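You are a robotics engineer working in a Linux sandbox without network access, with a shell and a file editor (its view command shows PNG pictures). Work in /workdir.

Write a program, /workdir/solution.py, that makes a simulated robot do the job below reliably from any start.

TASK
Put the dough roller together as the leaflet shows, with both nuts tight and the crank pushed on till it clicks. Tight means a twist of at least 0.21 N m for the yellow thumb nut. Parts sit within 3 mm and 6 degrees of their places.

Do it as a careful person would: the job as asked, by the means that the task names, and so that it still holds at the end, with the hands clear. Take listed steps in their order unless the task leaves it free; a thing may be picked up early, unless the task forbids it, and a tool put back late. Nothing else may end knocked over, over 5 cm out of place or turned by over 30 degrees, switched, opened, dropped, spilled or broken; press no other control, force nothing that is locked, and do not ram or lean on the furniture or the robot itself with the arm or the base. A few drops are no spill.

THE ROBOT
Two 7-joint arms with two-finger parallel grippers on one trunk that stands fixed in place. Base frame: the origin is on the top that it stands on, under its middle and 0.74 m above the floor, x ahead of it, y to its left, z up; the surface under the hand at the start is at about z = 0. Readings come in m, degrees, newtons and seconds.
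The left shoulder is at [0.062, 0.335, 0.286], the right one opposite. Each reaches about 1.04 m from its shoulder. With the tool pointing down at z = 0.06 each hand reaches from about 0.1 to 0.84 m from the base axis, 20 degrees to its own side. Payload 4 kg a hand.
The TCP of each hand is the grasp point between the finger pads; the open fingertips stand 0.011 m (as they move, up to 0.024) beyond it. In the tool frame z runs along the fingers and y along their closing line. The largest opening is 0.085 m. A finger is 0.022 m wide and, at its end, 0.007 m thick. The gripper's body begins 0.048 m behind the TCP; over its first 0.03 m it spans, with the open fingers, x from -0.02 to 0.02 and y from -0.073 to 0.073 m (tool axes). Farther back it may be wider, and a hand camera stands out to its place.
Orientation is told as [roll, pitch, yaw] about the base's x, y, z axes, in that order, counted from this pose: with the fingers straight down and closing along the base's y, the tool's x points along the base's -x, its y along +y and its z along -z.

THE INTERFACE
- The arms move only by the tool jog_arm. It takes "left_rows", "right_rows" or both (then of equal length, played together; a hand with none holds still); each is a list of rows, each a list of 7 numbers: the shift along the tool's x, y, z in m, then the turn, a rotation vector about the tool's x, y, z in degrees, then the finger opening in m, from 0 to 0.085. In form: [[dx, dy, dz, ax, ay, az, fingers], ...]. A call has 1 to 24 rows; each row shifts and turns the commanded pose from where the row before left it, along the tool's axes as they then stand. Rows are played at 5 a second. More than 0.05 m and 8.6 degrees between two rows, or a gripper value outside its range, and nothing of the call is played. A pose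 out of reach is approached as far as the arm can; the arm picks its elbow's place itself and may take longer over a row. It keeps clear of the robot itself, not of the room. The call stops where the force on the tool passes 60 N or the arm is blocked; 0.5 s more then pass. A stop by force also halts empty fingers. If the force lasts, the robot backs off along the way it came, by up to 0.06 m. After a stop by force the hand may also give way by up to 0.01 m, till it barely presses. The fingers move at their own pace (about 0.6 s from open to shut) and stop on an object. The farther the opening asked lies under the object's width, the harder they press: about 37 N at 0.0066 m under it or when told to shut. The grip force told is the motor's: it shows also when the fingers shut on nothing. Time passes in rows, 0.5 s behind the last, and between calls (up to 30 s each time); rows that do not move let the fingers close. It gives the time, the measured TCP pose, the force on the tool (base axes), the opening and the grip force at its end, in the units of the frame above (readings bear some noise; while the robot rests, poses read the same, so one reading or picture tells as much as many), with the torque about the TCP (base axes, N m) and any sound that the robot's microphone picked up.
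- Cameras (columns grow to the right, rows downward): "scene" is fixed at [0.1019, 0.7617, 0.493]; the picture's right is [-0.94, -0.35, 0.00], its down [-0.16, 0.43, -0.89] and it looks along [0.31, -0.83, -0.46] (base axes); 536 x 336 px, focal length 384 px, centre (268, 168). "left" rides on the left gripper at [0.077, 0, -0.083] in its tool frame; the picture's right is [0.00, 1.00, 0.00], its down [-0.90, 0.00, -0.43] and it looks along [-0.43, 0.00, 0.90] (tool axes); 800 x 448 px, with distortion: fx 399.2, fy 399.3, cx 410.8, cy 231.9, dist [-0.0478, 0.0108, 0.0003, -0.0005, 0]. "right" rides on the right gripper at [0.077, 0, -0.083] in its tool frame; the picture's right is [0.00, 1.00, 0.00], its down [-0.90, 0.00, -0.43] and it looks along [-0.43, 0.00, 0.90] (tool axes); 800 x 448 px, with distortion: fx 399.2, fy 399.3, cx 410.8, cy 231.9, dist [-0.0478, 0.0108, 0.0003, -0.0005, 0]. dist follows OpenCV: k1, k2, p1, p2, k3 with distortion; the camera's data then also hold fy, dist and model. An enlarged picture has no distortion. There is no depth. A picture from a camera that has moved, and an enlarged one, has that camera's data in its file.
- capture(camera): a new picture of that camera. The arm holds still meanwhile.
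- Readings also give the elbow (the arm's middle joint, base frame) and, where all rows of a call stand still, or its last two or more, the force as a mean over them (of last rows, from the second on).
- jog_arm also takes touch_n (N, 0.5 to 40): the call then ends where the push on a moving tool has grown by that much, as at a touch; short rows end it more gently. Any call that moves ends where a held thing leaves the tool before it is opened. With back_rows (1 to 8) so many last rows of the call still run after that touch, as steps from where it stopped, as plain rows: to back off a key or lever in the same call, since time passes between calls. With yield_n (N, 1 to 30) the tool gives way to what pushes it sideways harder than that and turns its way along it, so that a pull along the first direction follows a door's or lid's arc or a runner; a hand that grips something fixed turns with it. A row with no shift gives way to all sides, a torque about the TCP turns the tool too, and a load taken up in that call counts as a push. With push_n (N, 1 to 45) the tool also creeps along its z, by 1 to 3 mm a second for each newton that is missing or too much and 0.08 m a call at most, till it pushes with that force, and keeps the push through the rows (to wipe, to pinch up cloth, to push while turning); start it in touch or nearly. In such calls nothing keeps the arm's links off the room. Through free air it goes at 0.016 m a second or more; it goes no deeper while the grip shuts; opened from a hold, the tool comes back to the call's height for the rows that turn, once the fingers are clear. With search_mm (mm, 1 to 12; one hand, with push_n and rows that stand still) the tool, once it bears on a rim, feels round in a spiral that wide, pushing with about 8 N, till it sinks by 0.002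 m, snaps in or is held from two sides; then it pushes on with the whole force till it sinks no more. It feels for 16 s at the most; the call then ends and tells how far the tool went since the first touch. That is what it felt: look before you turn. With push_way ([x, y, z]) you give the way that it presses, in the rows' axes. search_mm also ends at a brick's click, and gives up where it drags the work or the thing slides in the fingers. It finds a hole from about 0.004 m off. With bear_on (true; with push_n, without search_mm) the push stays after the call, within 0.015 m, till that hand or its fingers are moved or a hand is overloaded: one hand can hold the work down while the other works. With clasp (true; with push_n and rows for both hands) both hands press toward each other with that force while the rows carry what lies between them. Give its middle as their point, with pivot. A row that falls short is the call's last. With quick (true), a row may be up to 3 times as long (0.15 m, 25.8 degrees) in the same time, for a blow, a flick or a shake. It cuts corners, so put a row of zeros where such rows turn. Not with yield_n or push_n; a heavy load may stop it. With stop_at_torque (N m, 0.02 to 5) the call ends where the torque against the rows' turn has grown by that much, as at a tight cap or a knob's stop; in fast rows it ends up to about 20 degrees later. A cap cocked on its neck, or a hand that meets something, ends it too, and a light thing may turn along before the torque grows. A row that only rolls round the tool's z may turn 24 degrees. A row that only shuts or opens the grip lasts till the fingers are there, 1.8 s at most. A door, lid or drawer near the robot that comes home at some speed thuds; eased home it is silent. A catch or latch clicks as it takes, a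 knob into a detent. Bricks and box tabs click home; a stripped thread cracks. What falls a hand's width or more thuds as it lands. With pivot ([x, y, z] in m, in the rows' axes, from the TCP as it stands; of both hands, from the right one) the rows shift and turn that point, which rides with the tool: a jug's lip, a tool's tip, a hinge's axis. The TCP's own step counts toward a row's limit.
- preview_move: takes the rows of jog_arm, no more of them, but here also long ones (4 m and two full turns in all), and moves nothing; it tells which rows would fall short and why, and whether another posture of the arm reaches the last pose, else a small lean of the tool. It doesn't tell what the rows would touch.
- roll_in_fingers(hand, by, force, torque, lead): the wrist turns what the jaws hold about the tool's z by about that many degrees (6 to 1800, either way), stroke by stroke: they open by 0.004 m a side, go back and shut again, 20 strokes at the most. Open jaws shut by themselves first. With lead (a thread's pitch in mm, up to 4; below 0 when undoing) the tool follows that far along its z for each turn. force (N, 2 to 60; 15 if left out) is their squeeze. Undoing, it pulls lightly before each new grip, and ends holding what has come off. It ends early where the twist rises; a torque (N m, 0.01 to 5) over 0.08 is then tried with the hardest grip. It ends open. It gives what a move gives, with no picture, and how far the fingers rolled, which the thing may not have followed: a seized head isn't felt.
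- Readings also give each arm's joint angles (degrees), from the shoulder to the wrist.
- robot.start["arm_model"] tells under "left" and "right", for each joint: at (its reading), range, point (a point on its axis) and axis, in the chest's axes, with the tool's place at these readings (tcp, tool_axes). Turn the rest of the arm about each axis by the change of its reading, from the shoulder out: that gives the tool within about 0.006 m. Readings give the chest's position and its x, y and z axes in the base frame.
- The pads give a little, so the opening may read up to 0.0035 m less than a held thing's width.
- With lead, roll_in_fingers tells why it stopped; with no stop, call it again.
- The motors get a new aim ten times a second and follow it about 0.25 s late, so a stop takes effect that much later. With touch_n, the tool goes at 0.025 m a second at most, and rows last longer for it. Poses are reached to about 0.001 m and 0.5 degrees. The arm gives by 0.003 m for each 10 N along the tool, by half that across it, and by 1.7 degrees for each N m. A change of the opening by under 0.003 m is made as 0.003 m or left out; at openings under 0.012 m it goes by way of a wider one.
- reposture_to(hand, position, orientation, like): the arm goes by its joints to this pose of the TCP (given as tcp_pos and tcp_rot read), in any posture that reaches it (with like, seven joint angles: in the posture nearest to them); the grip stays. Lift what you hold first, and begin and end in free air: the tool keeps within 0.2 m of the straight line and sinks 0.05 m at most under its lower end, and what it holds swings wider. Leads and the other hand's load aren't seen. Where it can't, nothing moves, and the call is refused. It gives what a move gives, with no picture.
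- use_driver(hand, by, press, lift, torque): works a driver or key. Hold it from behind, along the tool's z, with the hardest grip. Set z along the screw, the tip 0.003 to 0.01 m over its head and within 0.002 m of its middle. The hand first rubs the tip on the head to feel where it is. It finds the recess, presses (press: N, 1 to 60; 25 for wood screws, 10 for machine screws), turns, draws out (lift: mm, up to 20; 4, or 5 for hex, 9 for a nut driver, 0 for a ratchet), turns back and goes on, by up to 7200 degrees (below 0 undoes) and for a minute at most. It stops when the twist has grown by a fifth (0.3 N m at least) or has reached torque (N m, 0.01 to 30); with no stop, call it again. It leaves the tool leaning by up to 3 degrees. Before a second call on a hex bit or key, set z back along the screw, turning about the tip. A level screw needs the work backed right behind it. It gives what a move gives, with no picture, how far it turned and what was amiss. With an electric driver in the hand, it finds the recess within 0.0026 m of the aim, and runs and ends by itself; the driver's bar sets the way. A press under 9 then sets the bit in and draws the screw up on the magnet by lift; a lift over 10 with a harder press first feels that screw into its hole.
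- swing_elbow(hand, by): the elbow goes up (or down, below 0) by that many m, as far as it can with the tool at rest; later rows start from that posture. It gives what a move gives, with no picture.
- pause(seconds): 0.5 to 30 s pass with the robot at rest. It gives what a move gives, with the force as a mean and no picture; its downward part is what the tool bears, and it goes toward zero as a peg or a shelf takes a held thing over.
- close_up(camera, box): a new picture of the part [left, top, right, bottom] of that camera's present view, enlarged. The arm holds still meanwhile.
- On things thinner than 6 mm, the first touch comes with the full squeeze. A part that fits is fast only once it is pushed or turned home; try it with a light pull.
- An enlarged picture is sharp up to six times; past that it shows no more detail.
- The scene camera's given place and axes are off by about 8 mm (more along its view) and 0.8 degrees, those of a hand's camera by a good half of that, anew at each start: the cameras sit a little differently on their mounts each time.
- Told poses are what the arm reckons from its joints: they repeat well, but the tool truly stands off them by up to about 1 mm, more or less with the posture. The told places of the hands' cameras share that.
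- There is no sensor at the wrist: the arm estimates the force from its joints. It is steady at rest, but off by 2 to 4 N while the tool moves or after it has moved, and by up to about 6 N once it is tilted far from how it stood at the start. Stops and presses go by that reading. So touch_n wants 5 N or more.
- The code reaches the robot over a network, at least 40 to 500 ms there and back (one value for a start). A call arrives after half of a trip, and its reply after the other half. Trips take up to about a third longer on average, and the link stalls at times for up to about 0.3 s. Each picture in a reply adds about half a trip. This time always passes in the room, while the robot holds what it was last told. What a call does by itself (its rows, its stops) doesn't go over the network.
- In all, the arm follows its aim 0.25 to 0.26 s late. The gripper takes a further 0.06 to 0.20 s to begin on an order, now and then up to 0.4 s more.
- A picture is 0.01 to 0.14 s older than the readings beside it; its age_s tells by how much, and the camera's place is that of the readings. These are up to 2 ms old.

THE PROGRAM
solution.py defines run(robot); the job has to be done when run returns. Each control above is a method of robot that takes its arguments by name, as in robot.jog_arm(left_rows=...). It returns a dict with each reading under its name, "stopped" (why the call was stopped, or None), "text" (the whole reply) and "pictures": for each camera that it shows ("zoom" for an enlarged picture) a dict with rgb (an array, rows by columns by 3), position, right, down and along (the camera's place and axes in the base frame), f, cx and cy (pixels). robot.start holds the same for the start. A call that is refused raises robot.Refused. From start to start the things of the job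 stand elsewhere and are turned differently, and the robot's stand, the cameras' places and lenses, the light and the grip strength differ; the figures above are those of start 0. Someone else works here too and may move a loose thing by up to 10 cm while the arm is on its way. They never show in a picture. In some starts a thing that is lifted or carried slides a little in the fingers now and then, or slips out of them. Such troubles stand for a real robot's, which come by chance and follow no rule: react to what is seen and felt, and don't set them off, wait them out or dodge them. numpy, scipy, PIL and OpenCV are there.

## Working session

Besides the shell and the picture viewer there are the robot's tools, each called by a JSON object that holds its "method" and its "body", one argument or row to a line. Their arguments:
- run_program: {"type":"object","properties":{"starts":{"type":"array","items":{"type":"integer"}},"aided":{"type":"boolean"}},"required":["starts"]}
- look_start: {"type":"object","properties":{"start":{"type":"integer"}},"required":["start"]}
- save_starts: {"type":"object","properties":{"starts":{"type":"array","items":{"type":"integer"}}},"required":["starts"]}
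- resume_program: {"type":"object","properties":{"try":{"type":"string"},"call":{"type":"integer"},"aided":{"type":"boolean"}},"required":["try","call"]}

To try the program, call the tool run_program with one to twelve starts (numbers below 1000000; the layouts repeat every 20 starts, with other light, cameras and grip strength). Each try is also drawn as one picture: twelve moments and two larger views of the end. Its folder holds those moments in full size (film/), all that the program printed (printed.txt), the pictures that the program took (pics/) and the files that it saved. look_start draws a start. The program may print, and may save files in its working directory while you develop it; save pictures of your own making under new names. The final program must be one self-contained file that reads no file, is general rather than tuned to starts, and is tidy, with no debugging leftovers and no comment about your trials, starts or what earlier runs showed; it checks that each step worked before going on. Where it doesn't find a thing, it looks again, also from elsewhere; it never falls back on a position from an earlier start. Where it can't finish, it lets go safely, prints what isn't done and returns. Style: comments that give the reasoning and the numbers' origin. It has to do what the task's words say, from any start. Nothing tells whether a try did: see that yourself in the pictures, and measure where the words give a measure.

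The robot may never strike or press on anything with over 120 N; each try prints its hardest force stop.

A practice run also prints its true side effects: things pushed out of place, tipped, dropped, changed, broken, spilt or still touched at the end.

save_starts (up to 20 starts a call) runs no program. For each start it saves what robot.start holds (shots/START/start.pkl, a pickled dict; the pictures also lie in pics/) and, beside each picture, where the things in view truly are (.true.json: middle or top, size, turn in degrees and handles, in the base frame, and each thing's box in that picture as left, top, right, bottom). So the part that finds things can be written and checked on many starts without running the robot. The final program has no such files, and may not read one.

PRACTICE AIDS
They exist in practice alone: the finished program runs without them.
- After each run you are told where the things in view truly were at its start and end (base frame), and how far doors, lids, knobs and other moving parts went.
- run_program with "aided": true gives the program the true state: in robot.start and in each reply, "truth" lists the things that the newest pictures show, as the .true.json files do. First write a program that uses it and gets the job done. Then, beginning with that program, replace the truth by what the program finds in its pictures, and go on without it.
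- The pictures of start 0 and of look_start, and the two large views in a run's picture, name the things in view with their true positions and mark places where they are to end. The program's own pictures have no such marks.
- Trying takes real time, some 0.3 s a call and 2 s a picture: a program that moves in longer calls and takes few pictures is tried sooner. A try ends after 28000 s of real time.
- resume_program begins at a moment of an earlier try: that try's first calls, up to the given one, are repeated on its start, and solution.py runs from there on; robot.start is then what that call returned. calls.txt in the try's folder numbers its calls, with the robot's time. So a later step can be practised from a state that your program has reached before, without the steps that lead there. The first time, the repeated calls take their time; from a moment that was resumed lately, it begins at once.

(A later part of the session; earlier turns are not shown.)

```bash
cd /workdir; cat src/a_geom.py src/b_parts.py
```

```text
import collections
import functools
import itertools

import cv2
import numpy as np
from scipy.optimize import least_squares
from scipy.spatial import ConvexHull
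from scipy.spatial.distance import cdist
from scipy.spatial.transform import Rotation

MM = 0.001


# ---------------------------------------------------------------- poses
# A pose is a 4 x 4 matrix from a thing's own axes to the base frame, in metres.

def shift(x=0.0, y=0.0, z=0.0):
    pose = np.eye(4)
    pose[:3, 3] = x, y, z
    return pose


def turn(x=0.0, y=0.0, z=0.0):
    """Turn by a rotation vector given in degrees."""
    pose = np.eye(4)
    pose[:3, :3] = cv2.Rodrigues(np.radians([x, y, z]).astype(float))[0]
    return pose


def inv(pose):
    back = np.eye(4)
    back[:3, :3] = pose[:3, :3].T
    back[:3, 3] = -pose[:3, :3].T @ pose[:3, 3]
    return back


def apply(pose, points):
    return np.asarray(points) @ pose[:3, :3].T + pose[:3, 3]


def rotvec(pose):
    """Rotation vector of a pose, in degrees."""
    return Rotation.from_matrix(pose[:3, :3]).as_rotvec(degrees=True)


def nudged(pose, step):
    """The pose shifted by step[:3] (m) and turned about its own origin by step[3:] (rad), in its parent's axes."""
    out = pose.copy()
    out[:3, :3] = cv2.Rodrigues(np.asarray(step[3:], float))[0] @ pose[:3, :3]
    out[:3, 3] += step[:3]
    return out


def raised(pose, by):
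    return shift(z=by) @ pose


def tilt_of(pose, axis=2):
    """Angle (degrees) between one of the pose's axes and the vertical, either way up."""
    return np.degrees(np.arccos(min(abs(pose[2, axis]), 1.0)))


def heading(pose):
    """Direction of the pose's x axis on the table, in degrees."""
    return np.degrees(np.arctan2(pose[1, 0], pose[0, 0]))


def angle_between(a, b):
    return np.degrees(np.arctan2(np.linalg.norm(np.cross(a, b)), np.dot(a, b)))


def wrap(degrees, period=360.0):
    return (degrees + period / 2) % period - period / 2


# ---------------------------------------------------------------- shapes

class Solid:
    """A convex piece: the hull of some corners, grown by a rounding radius."""

    def __init__(self, corners_mm, rounding_mm=0.0, shade=''):
        self.corners = np.asarray(corners_mm, float) * MM
        self.rounding = rounding_mm * MM
        self.shade = shade
        normals = np.unique(np.round(ConvexHull(self.corners).equations[:, :3], 6) + 0.0, axis=0)
        if rounding_mm:
            bevels = np.array([a + b for a, b in itertools.combinations(normals, 2) if abs(a @ b) < 0.5])
            normals = np.vstack([normals, bevels / np.linalg.norm(bevels, axis=1)[:, None]])
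        self.planes = np.column_stack([normals, -(self.corners @ normals.T).max(0) - self.rounding])


def box(xs, ys, zs, rounding=0.0, shade=''):
    spans = [(min(span) + rounding, max(span) - rounding) for span in (xs, ys, zs)]
    return Solid(list(itertools.product(*spans)), rounding, shade)


def slab(outline_xz, ys, rounding=0.0, shade=''):
    """A convex outline in the x-z plane, drawn out along y."""
    return Solid([(x, y, z) for x, z in outline_xz for y in ys], rounding, shade)


def circle(axis, centre, radius, sides=24):
    angles = np.arange(sides) * 2 * np.pi / sides
    points = np.tile(np.asarray(centre, float), (sides, 1))
    points[:, (axis + 1) % 3] += radius * np.cos(angles)
    points[:, (axis + 2) % 3] += radius * np.sin(angles)
    return points


def lathe(axis, centre, profile, shade=''):
    """A convex round piece; profile lists (place along the axis, radius)."""
    # The 24 flats lie on average 0.6 % inside their corners.
    rings = [circle(axis, np.add(centre, np.eye(3)[axis] * at), radius * 1.006) for at, radius in profile]
    return Solid(np.vstack(rings), 0.0, shade)


class Shape:
    """A rigid thing: convex pieces, and the rims of holes as (axis, side it opens to, centre, radius)."""

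    def __init__(self, solids, holes=()):
        self.solids = solids
        self.holes = [(np.eye(3)[axis] * side, np.array(centre) * MM, circle(axis, centre, radius) * MM)
                      for axis, side, centre, radius in holes]
        self.planes = np.vstack([solid.planes for solid in solids])
        self.first_plane = np.cumsum([0] + [len(solid.planes) for solid in solids[:-1]])
        self.shades = np.array([solid.shade for solid in solids])
        self.corners = np.vstack([solid.corners for solid in solids])
        lows = np.array([solid.corners.min(0) - solid.rounding for solid in solids])
        highs = np.array([solid.corners.max(0) + solid.rounding for solid in solids])
        self.box_middles, self.box_halves = (lows + highs) / 2, (highs - lows) / 2
        self.middle, self.half = (lows.min(0) + highs.max(0)) / 2, (highs.max(0) - lows.min(0)) / 2
        self.radius = np.linalg.norm(self.half)

    def ray_depths(self, pose, rays):
        """For rays from the origin of the frame that pose leads to: how far along each meets each piece."""
        back = inv(pose)
        slope = (rays @ back[:3, :3].T) @ self.planes[:, :3].T
        height = self.planes[:, :3] @ back[:3, 3] + self.planes[:, 3]
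        at = -height / np.where(np.abs(slope) < 1e-12, 1e-12, slope)
        enter = np.maximum.reduceat(np.where(slope < 0, at, -np.inf), self.first_plane, axis=1)
        leave = np.minimum.reduceat(np.where(slope >= 0, at, np.inf), self.first_plane, axis=1)
        return np.where((enter < leave) & (leave > 0), enter, np.inf)

    def distance(self, pose, points):
        """Each point's distance from the boxes around the pieces; below zero inside."""
        beyond = np.abs(apply(inv(pose), points)[:, None] - self.box_middles) - self.box_halves
        return (np.linalg.norm(np.maximum(beyond, 0), axis=2) + np.minimum(beyond.max(2), 0)).min(1)


# The robot's moving parts are rows of balls, (x, y, z, radius) each: their distances are quick to find.

def beads(start, end, radius):
    count = int(np.linalg.norm(np.subtract(end, start)) / radius) + 2
    return np.column_stack([np.linspace(start, end, count), np.full(count, radius)])


def placed(pose, balls):
    return np.column_stack([apply(pose, balls[:, :3]), balls[:, 3]])


def gap_to_bodies(balls, bodies):
    """Least distance from the balls to the (shape, pose) pairs; 0.1 m stands for anything more."""
    least = 0.1
    for shape, pose in bodies:
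        near = balls[np.linalg.norm(balls[:, :3] - apply(pose, shape.middle), axis=1) - balls[:, 3]
                     < shape.radius + max(least, 0)]
        if len(near):
            least = min(least, (shape.distance(pose, near[:, :3]) - near[:, 3]).min())
    return least


def gap_to_balls(balls, others):
    return (cdist(balls[:, :3], others[:, :3]) - balls[:, 3:] - others[:, 3]).min()


# ---------------------------------------------------------------- the kit
# Sizes are in mm, measured on enlarged pictures of the parts. The frame's origin is under the middle of its foot;
# its x points away from the feed table's brackets and its -y to the crank's side.

SLOT_X, SLOT_Y = 20.1, 75.5
SILL, POST_TOP, STUD_TOP = 47.5, 148.0, 167.5
STUDS = [(SLOT_X - 21.6, SLOT_Y), (SLOT_X + 21.6, -SLOT_Y)]
PEG_X, PEG_Y, BRACKET_TOP, PEG_TOP = -60.4, 40.2, 87.4, 93.5
WHITE_HEIGHT, RED_HEIGHT, BLUE_HEIGHT = 26.6, 42.8, 29.1
PLATE_THICK, COLLAR_FACE, SHAFT_END = 5.0, -104.5, -119.4
CRANK_ARM = 49.7


def frame_shape():
    solids = [box((-80, 80), (-92, 92), (0, 12), 1.5, 'green')]
    for side, stud in zip((1, -1), STUDS):
        post, bracket = (side * (SLOT_Y - 7), side * (SLOT_Y + 7)), (side * (PEG_Y - 6), side * (PEG_Y + 6))
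        solids += [box((SLOT_X - 29.7, SLOT_X + 29.7), post, (10, SILL), 1.2, 'green'),
                   box((SLOT_X - 29.7, SLOT_X - 13.6), post, (SILL - 2, POST_TOP), 1.2, 'green'),
                   box((SLOT_X + 13.6, SLOT_X + 29.7), post, (SILL - 2, POST_TOP), 1.2, 'green'),
                   lathe(2, (*stud, 0), [(POST_TOP, 4), (STUD_TOP - 2.6, 4), (STUD_TOP, 2.85)], 'steel'),
                   box((-70.3, -52.4), bracket, (10, BRACKET_TOP), 1.2, 'green'),
                   box((-70.3, -22.2), bracket, (BRACKET_TOP - 12, BRACKET_TOP), 1.2, 'green'),
                   lathe(2, (PEG_X, side * PEG_Y, 0), [(BRACKET_TOP, 4), (PEG_TOP - 2.1, 4), (PEG_TOP, 2.4)], 'steel')]
    return Shape(solids)


def block_shape(height, notch_below, notch_above, shade):
    """A core that slides between two posts, with a flange on either face and notches for the shafts."""
    solids = []
    for half, ys in ((18, (7.8, 11.7)), (18, (-11.7, -7.8)), (13, (-7.8, 7.8))):
        corners = [(half, 2), (half, height - 2), (half - 2, height), (half - 2, 0)]
        corners += [(8.4, height), (3.5, height - 6.5)] if notch_above else [(0, height)]
        corners += [(8.4, 0), (3.5, 6.5)] if notch_below else [(0, 0)]
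        solids += [slab([(side * x, z) for x, z in corners], ys, 0, shade) for side in (1, -1)]
        solids.append(box((-3.5, 3.5), ys, (6.5 * notch_below, height - 6.5 * notch_above), 0, shade))
    return Shape(solids)


def roller_shape(shade, long_stub):
    def turned(profile, shade='steel'):
        return lathe(1, (0, 0, 0), profile, shade)

    solids = [turned([(-62.2, 18), (-60.2, 20), (60.2, 20), (62.2, 18)], shade), turned([(62.2, 6), (89, 6)]),
              turned([(-62.2, 6), (-100 if long_stub else -89, 6)])]
    if long_stub:
        solids += [turned([(-100, 9), (COLLAR_FACE, 9)]), turned([(COLLAR_FACE, 6), (SHAFT_END + 2.8, 6), (SHAFT_END, 4)])]
    return Shape(solids)


FRAME = frame_shape()
# The plate's rim mirrors the table, so only its top face shows an outline.
PLATE_SHAPE = Shape([box((-31, 31), (-87, 87), (PLATE_THICK - 0.3, PLATE_THICK), 0, 'steel'),
                     box((-6.5, 6.5), (-28, 28), (PLATE_THICK - 1.5, 29), 1.5, 'dark')],
                    [(2, 1, (x - SLOT_X, y, PLATE_THICK), 4.9) for x, y in STUDS])
NUT_SHAPE = Shape([lathe(2, (0, 0, 0), [(7, 14.5), (18, 14.5)], 'yellow'), lathe(2, (0, 0, 0), [(0, 9), (7, 9)], 'yellow')],
                  [(2, 1, (0, 0, 18), 4.4), (2, -1, (0, 0, 0), 4.4)])
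FEED_SHAPE = Shape([box((-34, 34), (-62, 62), (0, 6), 0, 'white')]
                   + [box((-34, 28), (side * 56, side * 62), (5, 26), 0.5, 'white') for side in (1, -1)],
                   [(2, face, (-18.1, side * PEG_Y, 3 + 3 * face), 4.85) for side in (1, -1) for face in (1, -1)])
# The crank's origin is in the mouth of its hub, which opens toward +y; its arm points along -z.
CRANK_SHAPE = Shape([lathe(1, (0, 0, 0), [(0, 12), (-25, 12)], 'steel'),
                     box((-6.5, 6.5), (-25, -19.5), (-55.6, 0), 0.5, 'steel'),
                     lathe(1, (0, 0, -CRANK_ARM), [(-25, 8.9), (-31, 11.6), (-65, 11.6), (-71, 8.9)], 'dark')],
                    [(1, 1, (0, 0, 0), 8.2)])
# The stand on which the rollers wait, 40 mm either side of its middle.
REST_AXIS = 33.5
ROLLER_REST = Shape([box((-70, 70), (side * 66, side * 85), (0, 22)) for side in (1, -1)]
                    + [box((side * 56, side * 70), (-85, 85), (0, 12)) for side in (1, -1)]
                    + [box((x - 14, x + 14), (y - 5, y + 5), (0, 36)) for x in (40, -40) for y in (75, -75)])
# The leaflet's stand is a wedge; its origin is the middle of the sheet's lower edge, and its z runs up the sheet.
LEAFLET_LEAN = 36
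LEAFLET = Shape([slab([(0, 0), (0, 326), (156, 112)], (-210, 210))])


def fingertip(opening):
    """How far the fingertips stand beyond the TCP: the fingers swing on links of 57.5 mm, 37 mm out when open."""
    return np.sqrt(0.0575 ** 2 - (opening / 2 - 0.0057) ** 2) - 0.0331


# A way to hold a part: the tool's pose in the part's axes, and the part's width between the pads.
Grip = collections.namedtuple('Grip', 'pose width')


def pinches(point, closing, width, beyond, angles=(0,), approach=(0, 0, -1)):
    """Grips across a point, with the fingertips that far beyond it, swung by these angles about the closing line."""
    grips = []
    for angle, flip in itertools.product(angles, (0, 180)):
        pose = shift(*np.multiply(point, MM))
        pose[:3, :3] = np.column_stack([np.cross(closing, approach), closing, approach])
        grips.append(Grip(pose @ turn(y=angle) @ turn(z=flip) @ shift(z=beyond * MM - fingertip(width * MM)), width * MM))
    return grips


def lying(shape, *turns):
    """Poses of the shape on the table, turned by each of these rotation vectors."""
    poses = [turn(*vector) for vector in turns]
    return [raised(pose, -apply(pose, shape.corners)[:, 2].min()) for pose in poses]


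class Kind:
    """One sort of part.

    rests: the ways it can lie on the table, from the handiest on; twins: turns that leave it looking the same;
    round_about: the axis about which any turn does so; grips: those it can be mounted with; spare_grips: those that
    serve to turn it over or move it."""

    def __init__(self, name, shape, rests, twins, grips, spare_grips=(), round_about=None):
        self.name, self.shape, self.rests, self.round_about = name, shape, rests, round_about
        self.twins = [np.eye(4)] + list(twins)
        self.grips, self.spare_grips = list(grips), list(spare_grips)
        # The shade that most of it has.
        self.shade = shape.shades[np.prod(shape.box_halves, axis=1).argmax()]
        cells = [np.linspace(-half, half, int(half.max() / 0.01) + 2) + middle
                 for middle, half in zip(shape.box_middles, shape.box_halves)]
        spots = np.vstack([list(itertools.product(*cell.T)) for cell in cells])
        spots = spots[np.unique(np.round(spots / 0.012), axis=0, return_index=True)[1]]
        self.balls = np.column_stack([spots, np.zeros(len(spots))])

    def offset(self, pose, other):
        """How far (m) and by how much (degrees) two poses differ, leaving out turns that change nothing."""
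        distance = np.linalg.norm(apply(pose, self.shape.middle) - apply(other, self.shape.middle))
        if self.round_about is None:
            return distance, min(np.linalg.norm(rotvec(inv(pose @ twin) @ other)) for twin in self.twins)
        axis = self.round_about
        return distance, min(angle_between((pose @ twin)[:3, axis], other[:3, axis]) for twin in self.twins)

    def same(self, pose, other, metres, degrees):
        distance, angle = self.offset(pose, other)
        return distance < metres and angle < degrees

    def rank(self, pose):
        """Which of its rests the pose is nearest to."""
        return int(np.argmin([min(np.linalg.norm(((pose @ twin)[2] - rest[2]) * [1, 1, 1, 10]) for twin in self.twins)
                              for rest in self.rests]))

    def headings(self, rest):
        """The turns about the vertical worth trying for a part that lies so; long parts need finer steps."""
        upright = tilt_of(rest) < 1
        if upright and self.round_about == 2:
            return [0]
        return range(0, 180 if upright and len(self.twins) > 1 else 360, 15 if self.shape.radius < 0.06 else 8)


class Part:
    def __init__(self, kind, pose):
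        self.kind, self.pose = kind, pose

    @property
    def body(self):
        return self.kind.shape, self.pose

    @property
    def middle(self):
        return apply(self.pose, self.kind.shape.middle)


X, Y, Z = np.eye(3)
LEANS = (0, 10, -10, 20, -20, 30, -30)
ALL_ROUND = range(0, 360, 15)


def block_kind(shade, height, notch_below, notch_above):
    shape = block_shape(height, notch_below, notch_above, shade)
    rests = lying(shape, (0, 0, 0), (0, 90, 0), (90, 0, 0)) + ([] if notch_below == notch_above else lying(shape, (0, 180, 0)))
    # Held by its flanges near the top, a block gets deepest into its slot before the hand meets the frame.
    grips = pinches((0, 0, height - 8), Y, 23.4, 7, LEANS)
    middle = (0, 0, height / 2)
    spare = pinches(middle, Y, 23.4, 2, ALL_ROUND) + pinches(middle, X, 36, 1, ALL_ROUND)
    return Kind(f'{shade} block', shape, rests, [turn(z=180)], grips, spare)


def roller_kind(name, shade, long_stub):
    shape = roller_shape(shade, long_stub)
    return Kind(name, shape, [shift(z=REST_AXIS * MM), *lying(shape, (0, 0, 0))], [] if long_stub else [turn(z=180)],
                pinches((0, 0, 0), X, 40, 12, LEANS), round_about=1)


WHITE = block_kind('white', WHITE_HEIGHT, False, True)
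RED = block_kind('red', RED_HEIGHT, True, True)
BLUE = block_kind('blue', BLUE_HEIGHT, True, False)
STEEL = roller_kind('steel roller', 'steel', True)
WOOD = roller_kind('wooden roller', 'wood', False)
PLATE = Kind('top plate', PLATE_SHAPE, [np.eye(4)], [turn(z=180)], pinches((0, 0, 19), X, 13, 8, LEANS))
AROUND = [(np.cos(angle), np.sin(angle), 0) for angle in np.radians(range(0, 180, 30))]
NUT = Kind('thumb nut', NUT_SHAPE, lying(NUT_SHAPE, (0, 0, 0), (0, 90, 0), (0, 180, 0)),
           [turn(z=angle) for angle in range(30, 360, 30)],
           [grip for closing in AROUND for grip in pinches((0, 0, 12.5), closing, 29.5, 7)],
           [grip for closing in AROUND for grip in pinches((0, 0, 12.5), closing, 29.5, 2, ALL_ROUND)], round_about=2)
FEED = Kind('feed table', FEED_SHAPE, [np.eye(4)], [],
            [grip for side in (1, -1) for grip in pinches((-6, side * 59, 17), Y, 6, 8, LEANS)])
CRANK = Kind('crank', CRANK_SHAPE, lying(CRANK_SHAPE, (0, -90, 0), (0, 90, 0)), [],
             pinches((0, -48, -CRANK_ARM), Z, 23.2, 8, LEANS, approach=(-1, 0, 0)))


def at(x, y, z):
    return shift(x * MM, y * MM, z * MM)


# The leaflet's steps: (part, its seat in the frame's axes, how many mm above the seat it is still clear of what
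# guides it there).
Step = collections.namedtuple('Step', 'kind seat entry')
LOWER_AXIS = SILL + WHITE_HEIGHT
UPPER_AXIS = LOWER_AXIS + RED_HEIGHT


def block_steps(kind, z):
    return [Step(kind, at(SLOT_X, side * SLOT_Y, z), POST_TOP - z) for side in (1, -1)]


STEPS = [*block_steps(WHITE, SILL),
         Step(STEEL, at(SLOT_X, 0, LOWER_AXIS), STUD_TOP + 6 - LOWER_AXIS),
         *block_steps(RED, LOWER_AXIS),
         Step(WOOD, at(SLOT_X, 0, UPPER_AXIS), STUD_TOP + 6 - UPPER_AXIS),
         *block_steps(BLUE, UPPER_AXIS),
         Step(PLATE, at(SLOT_X, 0, POST_TOP), STUD_TOP - POST_TOP),
         *[Step(NUT, at(*stud, POST_TOP + PLATE_THICK), STUD_TOP - POST_TOP - PLATE_THICK) for stud in STUDS],
         Step(FEED, at(PEG_X + 18.1, 0, BRACKET_TOP), PEG_TOP - BRACKET_TOP),
         Step(CRANK, at(SLOT_X, COLLAR_FACE, LOWER_AXIS), COLLAR_FACE - SHAFT_END)]
```

```bash
cd /workdir; cat src/c_view.py src/d_arm.py
```

```text
# ---------------------------------------------------------------- fitting outlines to pictures

# How a camera differs from what is told of it: the mount's error as a pose, and a factor on the focal length.
Optics = collections.namedtuple('Optics', 'mount focal')
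NOMINAL_OPTICS = Optics(np.eye(4), 1.0)


class View:
    """One picture, freed of distortion, with the camera's pose and what may hide things in it."""

    def __init__(self, picture, optics=NOMINAL_OPTICS, table_hue=None):
        self.table_hue = table_hue
        self.f, self.centre = picture['f'], np.array([picture['cx'], picture['cy']])
        rgb = np.ascontiguousarray(picture['rgb'])
        if picture.get('dist') is not None:
            lens = np.array([[self.f, 0, self.centre[0]], [0, picture['fy'], self.centre[1]], [0, 0, 1]])
            ideal = lens.copy()
            ideal[1, 1] = self.f
            maps = cv2.initUndistortRectifyMap(lens, np.asarray(picture['dist'], float), None, ideal,
                                               rgb.shape[1::-1], cv2.CV_32FC1)
            rgb = cv2.remap(rgb, *maps, cv2.INTER_CUBIC, borderMode=cv2.BORDER_REPLICATE)
        # The told centre counts from the picture's corner, array indices from the first pixel's middle.
        self.centre = self.centre - 0.5
        self.rgb = cv2.GaussianBlur(rgb.astype(np.float32), (0, 0), 0.7)
        self.size = np.array(rgb.shape[1::-1])
        self.told = np.eye(4)
        axes = np.array([picture['right'], picture['down'], picture['along']]).T
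        self.told[:3, :3] = Rotation.from_matrix(axes).as_matrix()
        self.told[:3, 3] = picture['position']
        self.told_f = self.f
        self.correct(optics)
        self.screens, self.robot = [], np.zeros((0, 4))

    def correct(self, optics):
        self.pose, self.f = self.told @ optics.mount, self.told_f * optics.focal

    def pixels(self, in_camera):
        return in_camera[..., :2] / np.maximum(in_camera[..., 2:], 1e-3) * self.f + self.centre

    def project(self, points):
        return self.pixels(apply(inv(self.pose), points))

    def rays(self, pixels):
        pixels = np.asarray(pixels, float)
        return np.concatenate([(pixels - self.centre) / self.f, np.ones(pixels.shape[:-1] + (1,))], axis=-1)

    def on_level(self, pixels, z):
        """Where the pixels' rays meet the level z."""
        rays = self.rays(pixels) @ self.pose[:3, :3].T
        return self.pose[:3, 3] + rays * (z - self.pose[2, 3]) / np.minimum(rays[..., 2:], -1e-3)

    def inside(self, pixels, margin=0):
        return np.all((pixels >= margin) & (pixels <= self.size - 1 - margin), axis=-1)

    def sample(self, image, pixels):
        pixels = pixels.astype(np.float32)
        return cv2.remap(image, pixels[..., 0], pixels[..., 1], cv2.INTER_LINEAR, borderMode=cv2.BORDER_REPLICATE)

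    def polygons(self, shape, pose):
        """The outline, in pixels, of each piece that lies before the camera, with its shade."""
        to_camera = inv(self.pose) @ pose
        for solid in shape.solids:
            corners = apply(to_camera, solid.corners)
            corners = corners[corners[:, 2] > 0.01]
            if len(corners) > 2:
                pixels = np.clip(self.pixels(corners), -2e4, 2e4).astype(np.float32)
                yield cv2.convexHull(pixels)[:, 0], solid.shade

    def paint(self, bodies):
        """Mask of the pixels that the (shape, pose) pairs cover."""
        return filled([polygon for body in bodies for polygon, _ in self.polygons(*body)], self.size)

    def behind_robot(self, in_camera, margin):
        """Which of these points (in the camera's axes) the robot hides, grown by a margin."""
        balls = placed(inv(self.pose), self.robot).astype(np.float32)
        balls = balls[balls[:, 2] > 0]
        length = np.linalg.norm(in_camera, axis=1)[:, None]
        ahead = (in_camera / length).astype(np.float32) @ balls[:, :3].T
        grazing = np.sqrt(np.maximum((balls[:, :3] ** 2).sum(1) - (balls[:, 3] + margin) ** 2, 1e-6))
        return np.any((ahead > grazing) & (ahead < length), axis=1)

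    def paint_robot(self, margin):
        pixels = np.stack(np.meshgrid(*(np.arange(1.5, side, 4) for side in self.size)), -1)
        mask = self.behind_robot(self.rays(pixels).reshape(-1, 3) * 2, margin).reshape(pixels.shape[:2])
        return cv2.resize(mask.astype(np.uint8), self.size, interpolation=cv2.INTER_LINEAR)


def filled(polygons, size):
    mask = np.zeros(size[::-1], np.uint8)
    for polygon in polygons:
        cv2.fillConvexPoly(mask, np.round(polygon * 4).astype(np.int32), 1, shift=2)
    return mask


def outline(view, shape, pose, count=300):
    """Points of the shape's visible contours (in its own axes) and their outward normals in the picture."""
    to_camera = inv(view.pose) @ pose
    loops = []
    for solid in shape.solids:
        corners = apply(to_camera, solid.corners)
        if corners[:, 2].min() > 0.005:
            order = cv2.convexHull(view.pixels(corners).astype(np.float32), returnPoints=False)[:, 0]
            loops.append((corners[order], solid.rounding, solid.shade))
    for facing, centre, rim in shape.holes:
        sight = apply(to_camera, centre)
        if to_camera[:3, :3] @ facing @ sight < -0.3 * np.linalg.norm(sight):
            loops.append((apply(to_camera, rim), 0.0, 'hole'))
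    if not loops:
        return np.zeros((0, 3)), np.zeros((0, 2))
    lengths = [np.linalg.norm(np.roll(view.pixels(loop), -1, 0) - view.pixels(loop), axis=1) for loop, _, _ in loops]
    spacing = np.clip(sum(length.sum() for length in lengths) / count, 1.5, 10.0)
    points, normals, shades = [], [], []
    for (loop, rounding, shade), length in zip(loops, lengths):
        sense = -1 if shade == 'hole' else 1
        ends = np.cumsum(length)
        at = np.arange(spacing / 2, ends[-1], spacing / 2 if sense < 0 else spacing)
        side = np.searchsorted(ends, at)
        start, end = loop[side], np.roll(loop, -1, 0)[side]
        part = (1 - (ends[side] - at) / length[side])[:, None]
        part = part * start[:, 2:] / (part * start[:, 2:] + (1 - part) * end[:, 2:])
        away = np.cross(start, end)
        away *= (-sense * np.sign(away @ loop.mean(0)) / np.linalg.norm(away, axis=1))[:, None]
        points.append(start + part * (end - start) + away * rounding)
        normals.append(away[:, :2] / np.linalg.norm(away[:, :2], axis=1)[:, None])
        shades += [shade] * len(at)
    points, normals, shades = np.vstack(points), np.vstack(normals), np.array(shades)
    keep = view.inside(view.pixels(points), 4)
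    points, normals, shades = points[keep], normals[keep], shades[keep]
    if len(points):
        # A contour counts where the eye, passing just outside it, meets another colour, or the same one at least
        # 6 mm farther on: that leaves out hidden stretches and the seams between pieces.
        pixels, depth = view.pixels(points), points[:, 2]
        met = shape.ray_depths(to_camera, view.rays(pixels + normals * (0.25 * MM * view.f / depth)[:, None]))
        keep = met.min(1) - depth > np.where(shape.shades[met.argmin(1)] == shades, 6 * MM, -0.8 * MM)
        for other, place in view.screens:
            other_pose = inv(view.pose) @ place
            centre = apply(other_pose, other.middle)
            sights = points / np.linalg.norm(points, axis=1)[:, None]
            near = np.flatnonzero(keep & (np.linalg.norm(np.cross(sights, centre), axis=1) < other.radius + 0.005))
            for offset in (-2, 2) if len(near) else ():
                rays = view.rays(pixels[near] + offset * normals[near])
                keep[near] &= other.ray_depths(other_pose, rays).min(1) > depth[near] + 1 * MM
        keep &= ~view.behind_robot(points, 0.3 * MM)
        points, normals = points[keep], normals[keep]
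    return apply(inv(to_camera), points), normals


def edge_peaks(view, pixels, normals, reach):
    """The three clearest colour steps across each contour point: (offsets in pixels, clearness 0..1)."""
    offsets = np.arange(-np.ceil(reach) - 2, np.ceil(reach) + 2.1, 0.5)
    line = pixels[:, None] + offsets[None, :, None] * normals[:, None]
    along = normals[:, None, ::-1] * [1, -1]
    colours = sum(view.sample(view.rgb, line + k * along) for k in (-1.2, 0, 1.2)) / 3

    def size_of_step(values):
        # Hue counts three times as much as brightness: shadows and rounded rims change only the latter.
        step = values[:, 4:] - values[:, :-4]
        grey = step.mean(2)
        return np.sqrt(grey ** 2 + 9 * ((step - grey[..., None]) ** 2).mean(2))

    # In logarithms a dark part's edge is as clear as a light one's, but they would pull its place to the dark side.
    strength, plain = size_of_step(np.log(colours + 40)), size_of_step(colours)
    left, mid, right = plain[:, :-2], plain[:, 1:-1], plain[:, 2:]
    peak = (mid > left) & (mid >= right)
    place = offsets[3:-3] + 0.25 * (right - left) / np.maximum(2 * mid - left - right, 1e-6)
    strength = np.where(peak, strength[:, 1:-1], 0)
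    best = np.argsort(-strength, axis=1)[:, :3]
    strength = np.take_along_axis(strength, best, 1)
    return np.take_along_axis(place, best, 1), strength ** 2 / (strength ** 2 + 0.1 ** 2)


class Match:
    """A shape's contour points in one view, with the picture's edges near them."""

    def __init__(self, view, shape, pose, reach, count=300):
        self.view = view
        self.points, self.normals = outline(view, shape, pose, count)
        self.places = self.clearness = np.zeros((0, 3))
        if len(self.points):
            pixels = view.project(apply(pose, self.points))
            offsets, self.clearness = edge_peaks(view, pixels, self.normals, reach)
            self.places = np.where(self.clearness > 0, offsets, 1e3) + (pixels * self.normals).sum(1)[:, None]

    def misfit(self, pose, scale):
        """Each point's distance (px) to its likeliest edge, and how much that edge is believed."""
        gaps = self.places - (self.view.project(apply(pose, self.points)) * self.normals).sum(1)[:, None]
        belief = self.clearness / (1 + (gaps / scale) ** 2) ** 2
        best = belief.argmax(1)[:, None]
        return np.take_along_axis(gaps, best, 1)[:, 0], np.take_along_axis(belief, best, 1)[:, 0]

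    def gradient(self, pose):
        """Change of each point's place along its normal (px) with a nudge of the pose."""
        points = apply(pose, self.points)
        local = apply(inv(self.view.pose), points)
        pull = np.column_stack([self.normals, -(self.normals * local[:, :2]).sum(1) / local[:, 2]])
        pull = (pull * (self.view.f / local[:, 2:])) @ self.view.pose[:3, :3].T
        return np.hstack([pull, np.cross(points - pose[:3, 3], pull)])


def fit(views, shape, pose, slack, reach_mm, count=300):
    """Slide the shape till its contours lie on the pictures' edges.

    slack holds how far the pose is expected to be off, as a 6 x n matrix whose columns are nudges of one standard
    deviation; reach_mm is how far edges are first looked for. Returns the pose and the share of the contour (0..1)
    that lies on a clear edge."""
    start, weights = pose, np.zeros(slack.shape[1])
    per_mm = [view.f * MM / max(apply(inv(view.pose) @ pose, shape.middle)[2], 0.03) for view in views]
    reaches = [reach_mm]
    while reaches[-1] * max(per_mm) > 3:
        reaches.append(reaches[-1] / 2)
    for reach in reaches + reaches[-1:]:
        spans = [max(reach * k, 2.5) for k in per_mm]
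        matches = [Match(view, shape, pose, span, count) for view, span in zip(views, spans)]
        if sum(len(match.points) for match in matches) < 12:
            return pose, 0.0
        for narrowing in (0.7, 0.5, 0.35, 0.35):
            normal, pull = np.eye(len(weights)), -weights
            for match, span in zip(matches, spans):
                gaps, belief = match.misfit(pose, span * narrowing)
                rows = match.gradient(pose) @ slack
                # Neighbouring points err together, so each counts as if it were as uncertain as the search is wide.
                weighted = rows * (belief / (0.6 * span) ** 2)[:, None]
                normal, pull = normal + weighted.T @ rows, pull + weighted.T @ gaps
            weights = weights + np.linalg.solve(normal, pull)
            pose = nudged(start, slack @ weights)
    belief = np.concatenate([match.misfit(pose, max(1.5, 0.5 * k))[1] for match, k in zip(matches, per_mm)])
    return pose, float(belief.mean())


def spread(xy_mm=0.0, z_mm=0.0, tilt=0.0, yaw=0.0):
    """Slack for fit: level shift, height, tilt and turn about the vertical (degrees)."""
    return np.diag([xy_mm * MM, xy_mm * MM, z_mm * MM, *np.radians([tilt, tilt, yaw])])


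def calibrate(views, shape, poses):
    """A hand camera's true optics, from views in which a standing shape has been fitted one by one.

    Only with the true mount and focal length does the shape stand at one place in all of them. Returns the optics,
    that place, and how far (mm) each view still disagrees."""
    start = shift(*poses[0][:2, 3]) @ turn(z=heading(poses[0]))
    # Standard deviations: the mount is told to be off by some 5 mm and 0.5 degrees and each pose of the arm by up to
    # 1 mm; the shape stands level at z = 0.
    expected = np.r_[[5 * MM] * 3, np.radians([0.5] * 3), 0.005, 0.05, 0.05, 0.7 * MM, np.radians([0.1, 0.1, 10]),
                     np.tile(np.r_[[0.4 * MM] * 3, np.radians([0.08] * 3)], len(views))]

    def arrange(x):
        x = x * expected
        optics = Optics(nudged(np.eye(4), x[:6]), 1 + x[6])
        for view in views:
            view.correct(optics)
        place = nudged(start, x[7:13])
        return optics, place, [nudged(view.pose, slip) @ inv(view.pose) @ place
                               for view, slip in zip(views, x[13:].reshape(-1, 6))]

    def across(match, pose):
        return (match.view.project(apply(pose, match.points)) * match.normals).sum(1)

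    x = np.zeros(len(expected))
    for _ in range(2):
        matches = [Match(view, shape, pose, 3) for view, pose in zip(views, poses)]
        misfits = [match.misfit(pose, 1.5) for match, pose in zip(matches, poses)]
        targets = [across(match, pose) + gaps for match, pose, (gaps, _) in zip(matches, poses, misfits)]

        def errors(x):
            each = zip(matches, arrange(x)[2], targets, misfits)
            return np.concatenate([x] + [(across(match, pose) - target) * np.sqrt(belief) / 1.5
                                         for match, pose, target, (_, belief) in each])

        x = least_squares(errors, x, max_nfev=12).x
        optics, place, poses = arrange(x)
    return optics, place, np.array([np.linalg.norm(pose[:3, 3] - place[:3, 3]) / MM for pose in poses])


# ---------------------------------------------------------------- the arms

class Trouble(Exception):
    """Something did not go as meant."""


WIDE = 0.085
# The tool's pose at orientation [0, 0, 0], and the hand camera's in the tool's axes.
TOOL_DOWN = np.diag([-1.0, 1.0, -1.0, 1.0])
CAMERA_LEAN = 25.5
CAMERA = shift(0.077, 0, -0.083) @ turn(y=-CAMERA_LEAN) @ turn(z=90)
PICTURE_SIZE = np.array([800, 448])


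@functools.cache
def hand_balls(opening_mm):
    """The gripper and its camera in the tool's axes. The links' sizes (mm) are those of a Robotiq 2F-85."""
    inner, tip = opening_mm / 2, fingertip(opening_mm * MM) / MM
    hinge = np.array([inner + 7.5, tip - 44.5])
    knuckle, pivot = hinge + [18, -6.5], np.array([30.6, -83])
    swing = np.radians(-7.4 + 46 * (85 - opening_mm) / 85)
    crank = pivot + 31.8 * np.array([np.cos(swing), np.sin(swing)])
    links = [((inner + 3.7, tip - 3.7), (inner + 3.7, tip - 34), 3.7, (-7.5, 0, 7.5)),
             ((inner + 6.5, tip - 22), hinge + [2, 0], 6, (-5, 5)), (hinge, knuckle, 7, (-7, 7)),
             (knuckle, crank, 8, (-6, 6)), (crank, pivot, 9, (-5, 5)), (hinge, (13.2, -77), 7, (-13, 0, 13))]
    balls = [beads((x, side * start[0], start[1]), (x, side * end[0], end[1]), radius)
             for start, end, radius, xs in links for x in xs for side in (1, -1)]
    balls += [beads((0, -22, -82), (0, 22, -82), 21), beads((0, -8, -115), (0, 8, -115), 38),
              beads((50, 0, -110), (78, 0, -95), 20), beads((60, -30, -147), (60, 30, -147), 20), [[-38, 0, -99, 23]]]
    return np.vstack(balls) * MM


def vantage(point, distance, azimuth, elevation):
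    """The tool's pose at which its camera looks at the point from that far, along that bearing and so steeply down."""
    pose = turn(z=azimuth) @ turn(y=elevation + CAMERA_LEAN - 90) @ TOOL_DOWN
    return shift(*(point - apply(pose @ CAMERA, [0, 0, distance]))) @ pose


class Arm:
    """One arm with its hand and camera. It is always used with joint 3 at zero: that keeps the elbow up, over the
    table and away from the walls."""

    # Some degrees inside the joints' ranges; beyond about 130 degrees of joint 7 the arm swings its elbow out.
    LOWEST = np.array([-165, -110, -90, 12, -90, -110, -132])
    HIGHEST = np.array([165, 110, 90, 141, 90, 113, 132])

    def __init__(self, cell, name):
        self.cell, self.name, self.side = cell, name, 1 if name == 'left' else -1
        start = cell.robot.start
        model = start['arm_model'][name]
        self.pivots = np.add(model['point'], start['chest position'])
        self.axes, self.model_joints = np.array(model['axis']), np.array(model['at'])
        self.model_tool = shift(*np.add(model['tcp'], start['chest position']))
        self.model_tool[:3, :3] = Rotation.from_matrix(np.array(model['tool_axes']).T).as_matrix()
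        # With all joints at zero the arm stands straight up, which shows its lengths and each joint's sense.
        pivots, axes, tool = self.chain(np.zeros(7))
        self.senses = np.sign(axes.sum(1))
        self.shoulder = np.append(pivots[0, :2], pivots[1, 2])
        self.lengths = np.diff([*pivots[1::2, 2], tool[2, 3]])
        self.straight = tool[:3, :3]
        self.lens = start['pictures'][name]
        self.opening, self.optics = WIDE, NOMINAL_OPTICS
        # What the hand carries, and that part's pose in the tool's axes.
        self.load = self.held = None
        self.park = shift(0.30, self.side * 0.45, 0.40) @ turn(z=180) @ TOOL_DOWN

    def reading(self, what):
        return np.array(self.cell.reading[f'{self.name}_{what}'])

    @property
    def pose(self):
        pose = shift(*self.reading('tcp_pos'))
        pose[:3, :3] = Rotation.from_euler('xyz', self.reading('tcp_rot'), degrees=True).as_matrix()
        return pose @ TOOL_DOWN

    @property
    def joints(self):
        return self.reading('joint angles')

    def chain(self, joints):
        """The joints' pivots and axes, and the tool's pose."""
        pose, pivots, axes = np.eye(4), [], []
        for pivot, axis, angle in zip(self.pivots, self.axes, joints - self.model_joints):
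            pivots.append(apply(pose, pivot))
            axes.append(pose[:3, :3] @ axis)
            link = turn(*axis * angle)
            link[:3, 3] = pivot - link[:3, :3] @ pivot
            pose = pose @ link
        return np.array(pivots), np.array(axes), pose @ self.model_tool

    def solve(self, pose):
        """Joint angles for the tool's pose, or None where it is out of reach."""
        upper, fore, hand = self.lengths
        x, y, z = apply(pose, [0, 0, -hand]) - self.shoulder
        cosine = (x * x + y * y + z * z - upper ** 2 - fore ** 2) / (2 * upper * fore)
        if abs(cosine) > 1:
            return None
        bend = np.arccos(cosine)
        lift = np.arctan2(np.hypot(x, y), z) - np.arctan2(fore * np.sin(bend), upper + fore * cosine)
        bearing = np.arctan2(y, x)
        forearm = turn(z=np.degrees(bearing)) @ turn(y=np.degrees(lift + bend))
        wrist = forearm[:3, :3].T @ pose[:3, :3] @ self.straight.T
        way = 1 if wrist[0, 2] >= 0 else -1
        angles = [bearing, lift, 0, bend, np.arctan2(way * wrist[1, 2], way * wrist[0, 2]),
                  way * np.arccos(np.clip(wrist[2, 2], -1, 1)), np.arctan2(way * wrist[2, 1], -way * wrist[2, 0])]
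        joints = np.degrees(angles) * self.senses
        return joints if np.all((joints >= self.LOWEST) & (joints <= self.HIGHEST)) else None

    def balls(self, joints, opening=None, tool=None):
        """The arm in three lots: its column and upper arm, its forearm and wrist, its hand."""
        pivots, _, reckoned = self.chain(joints)
        tool = reckoned if tool is None else tool
        shoulder, elbow, wrist = self.shoulder, pivots[3], pivots[5]
        near = np.vstack([beads(shoulder * [1, 1, 0], shoulder, 0.05), beads(shoulder, elbow, 0.05), [[*shoulder, 0.07]]])
        far = np.vstack([[[*elbow, 0.07], [*wrist, 0.06]], beads(elbow, wrist, 0.045),
                         beads(wrist, apply(tool, [0, 0, -0.16]), 0.044)])
        return near, far, placed(tool, hand_balls(round((self.opening if opening is None else opening) / MM)))

    def outline_balls(self):
        """The whole arm as it stands now."""
        return np.vstack(self.balls(self.joints, float(self.reading('grip_width')), self.pose))

    # ---- moving

    def jog(self, rows, **how):
        """Play the rows; tells whether they ran to their end."""
        for first in range(0, len(rows), 24):
            if self.cell.act('jog_arm', **{f'{self.name}_rows': rows[first:first + 24]}, **how)['stopped']:
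                return False
        return True

    def rows(self, target, step):
        """Rows along the straight line to the target, each of this length and 8 degrees at the most."""
        start = self.pose
        way, twist = target[:3, 3] - start[:3, 3], rotvec(inv(start) @ target)
        count = int(max(np.linalg.norm(way) / step, np.linalg.norm(twist) / 8)) + 1
        return [[*map(float, way / count @ (start @ turn(*twist * k / count))[:3, :3]), *map(float, twist / count),
                 self.opening] for k in range(count)]

    def line(self, target, step=0.025):
        """A straight move through free air."""
        if not self.jog(self.rows(target, step)) or np.linalg.norm(self.pose[:3, 3] - target[:3, 3]) > 0.006:
            raise Trouble(f"the {self.name} hand stopped short: {self.cell.reading['stopped']}")

    def feel(self, target, newtons=8, step=0.004):
        """A slow straight move that ends at a touch; tells whether it got there without one."""
        return self.jog(self.rows(target, step), touch_n=newtons)

    def hold_still(self, rows=1, **how):
        return self.jog([[0, 0, 0, 0, 0, 0, self.opening]] * rows, **how)

    def set_opening(self, opening):
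        self.opening = float(np.clip(opening, 0, WIDE))
        self.hold_still(2)

    def swing(self, target):
        """Go by the joints, each turning evenly to its angle for the target."""
        orientation = Rotation.from_matrix((target @ TOOL_DOWN)[:3, :3]).as_euler('xyz', degrees=True)
        reply = self.cell.act('reposture_to', hand=self.name, position=target[:3, 3].tolist(),
                              orientation=orientation.tolist(), like=self.solve(target).tolist())
        if np.linalg.norm(self.pose[:3, 3] - target[:3, 3]) > 0.01:
            raise Trouble(f"the {self.name} arm stopped on its way: {reply['stopped']}")

    # ---- looking

    def look(self, points=None):
        """A picture from the hand's camera; given points, one enlarged to hold them."""
        self.cell.settle()
        if points is None:
            picture = self.cell.robot.capture(camera=self.name)['pictures'][self.name]
        else:
            local = apply(inv(self.pose @ CAMERA @ self.optics.mount), points)
            pixels = local[:, :2] / np.maximum(local[:, 2:], 0.02) * self.lens['f'] + [self.lens['cx'], self.lens['cy']]
            low, high = np.clip([pixels.min(0), pixels.max(0)], 0, PICTURE_SIZE)
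            half = PICTURE_SIZE / 2 * np.clip(((high - low) / PICTURE_SIZE).max(), 1 / 6, 1)
            middle = np.clip((low + high) / 2, half, PICTURE_SIZE - half)
            window = [int(round(edge)) for edge in (*middle - half, *middle + half)]
            picture = self.cell.robot.close_up(camera=self.name, box=window)['pictures']['zoom']
        view = View(picture, self.optics)
        view.robot = np.vstack([arm.outline_balls() for arm in self.cell.arms])
        # The camera's own housing is behind its lens.
        view.robot = view.robot[np.linalg.norm(view.robot[:, :3] - view.told[:3, 3], axis=1) > view.robot[:, 3] + 0.02]
        return view
```

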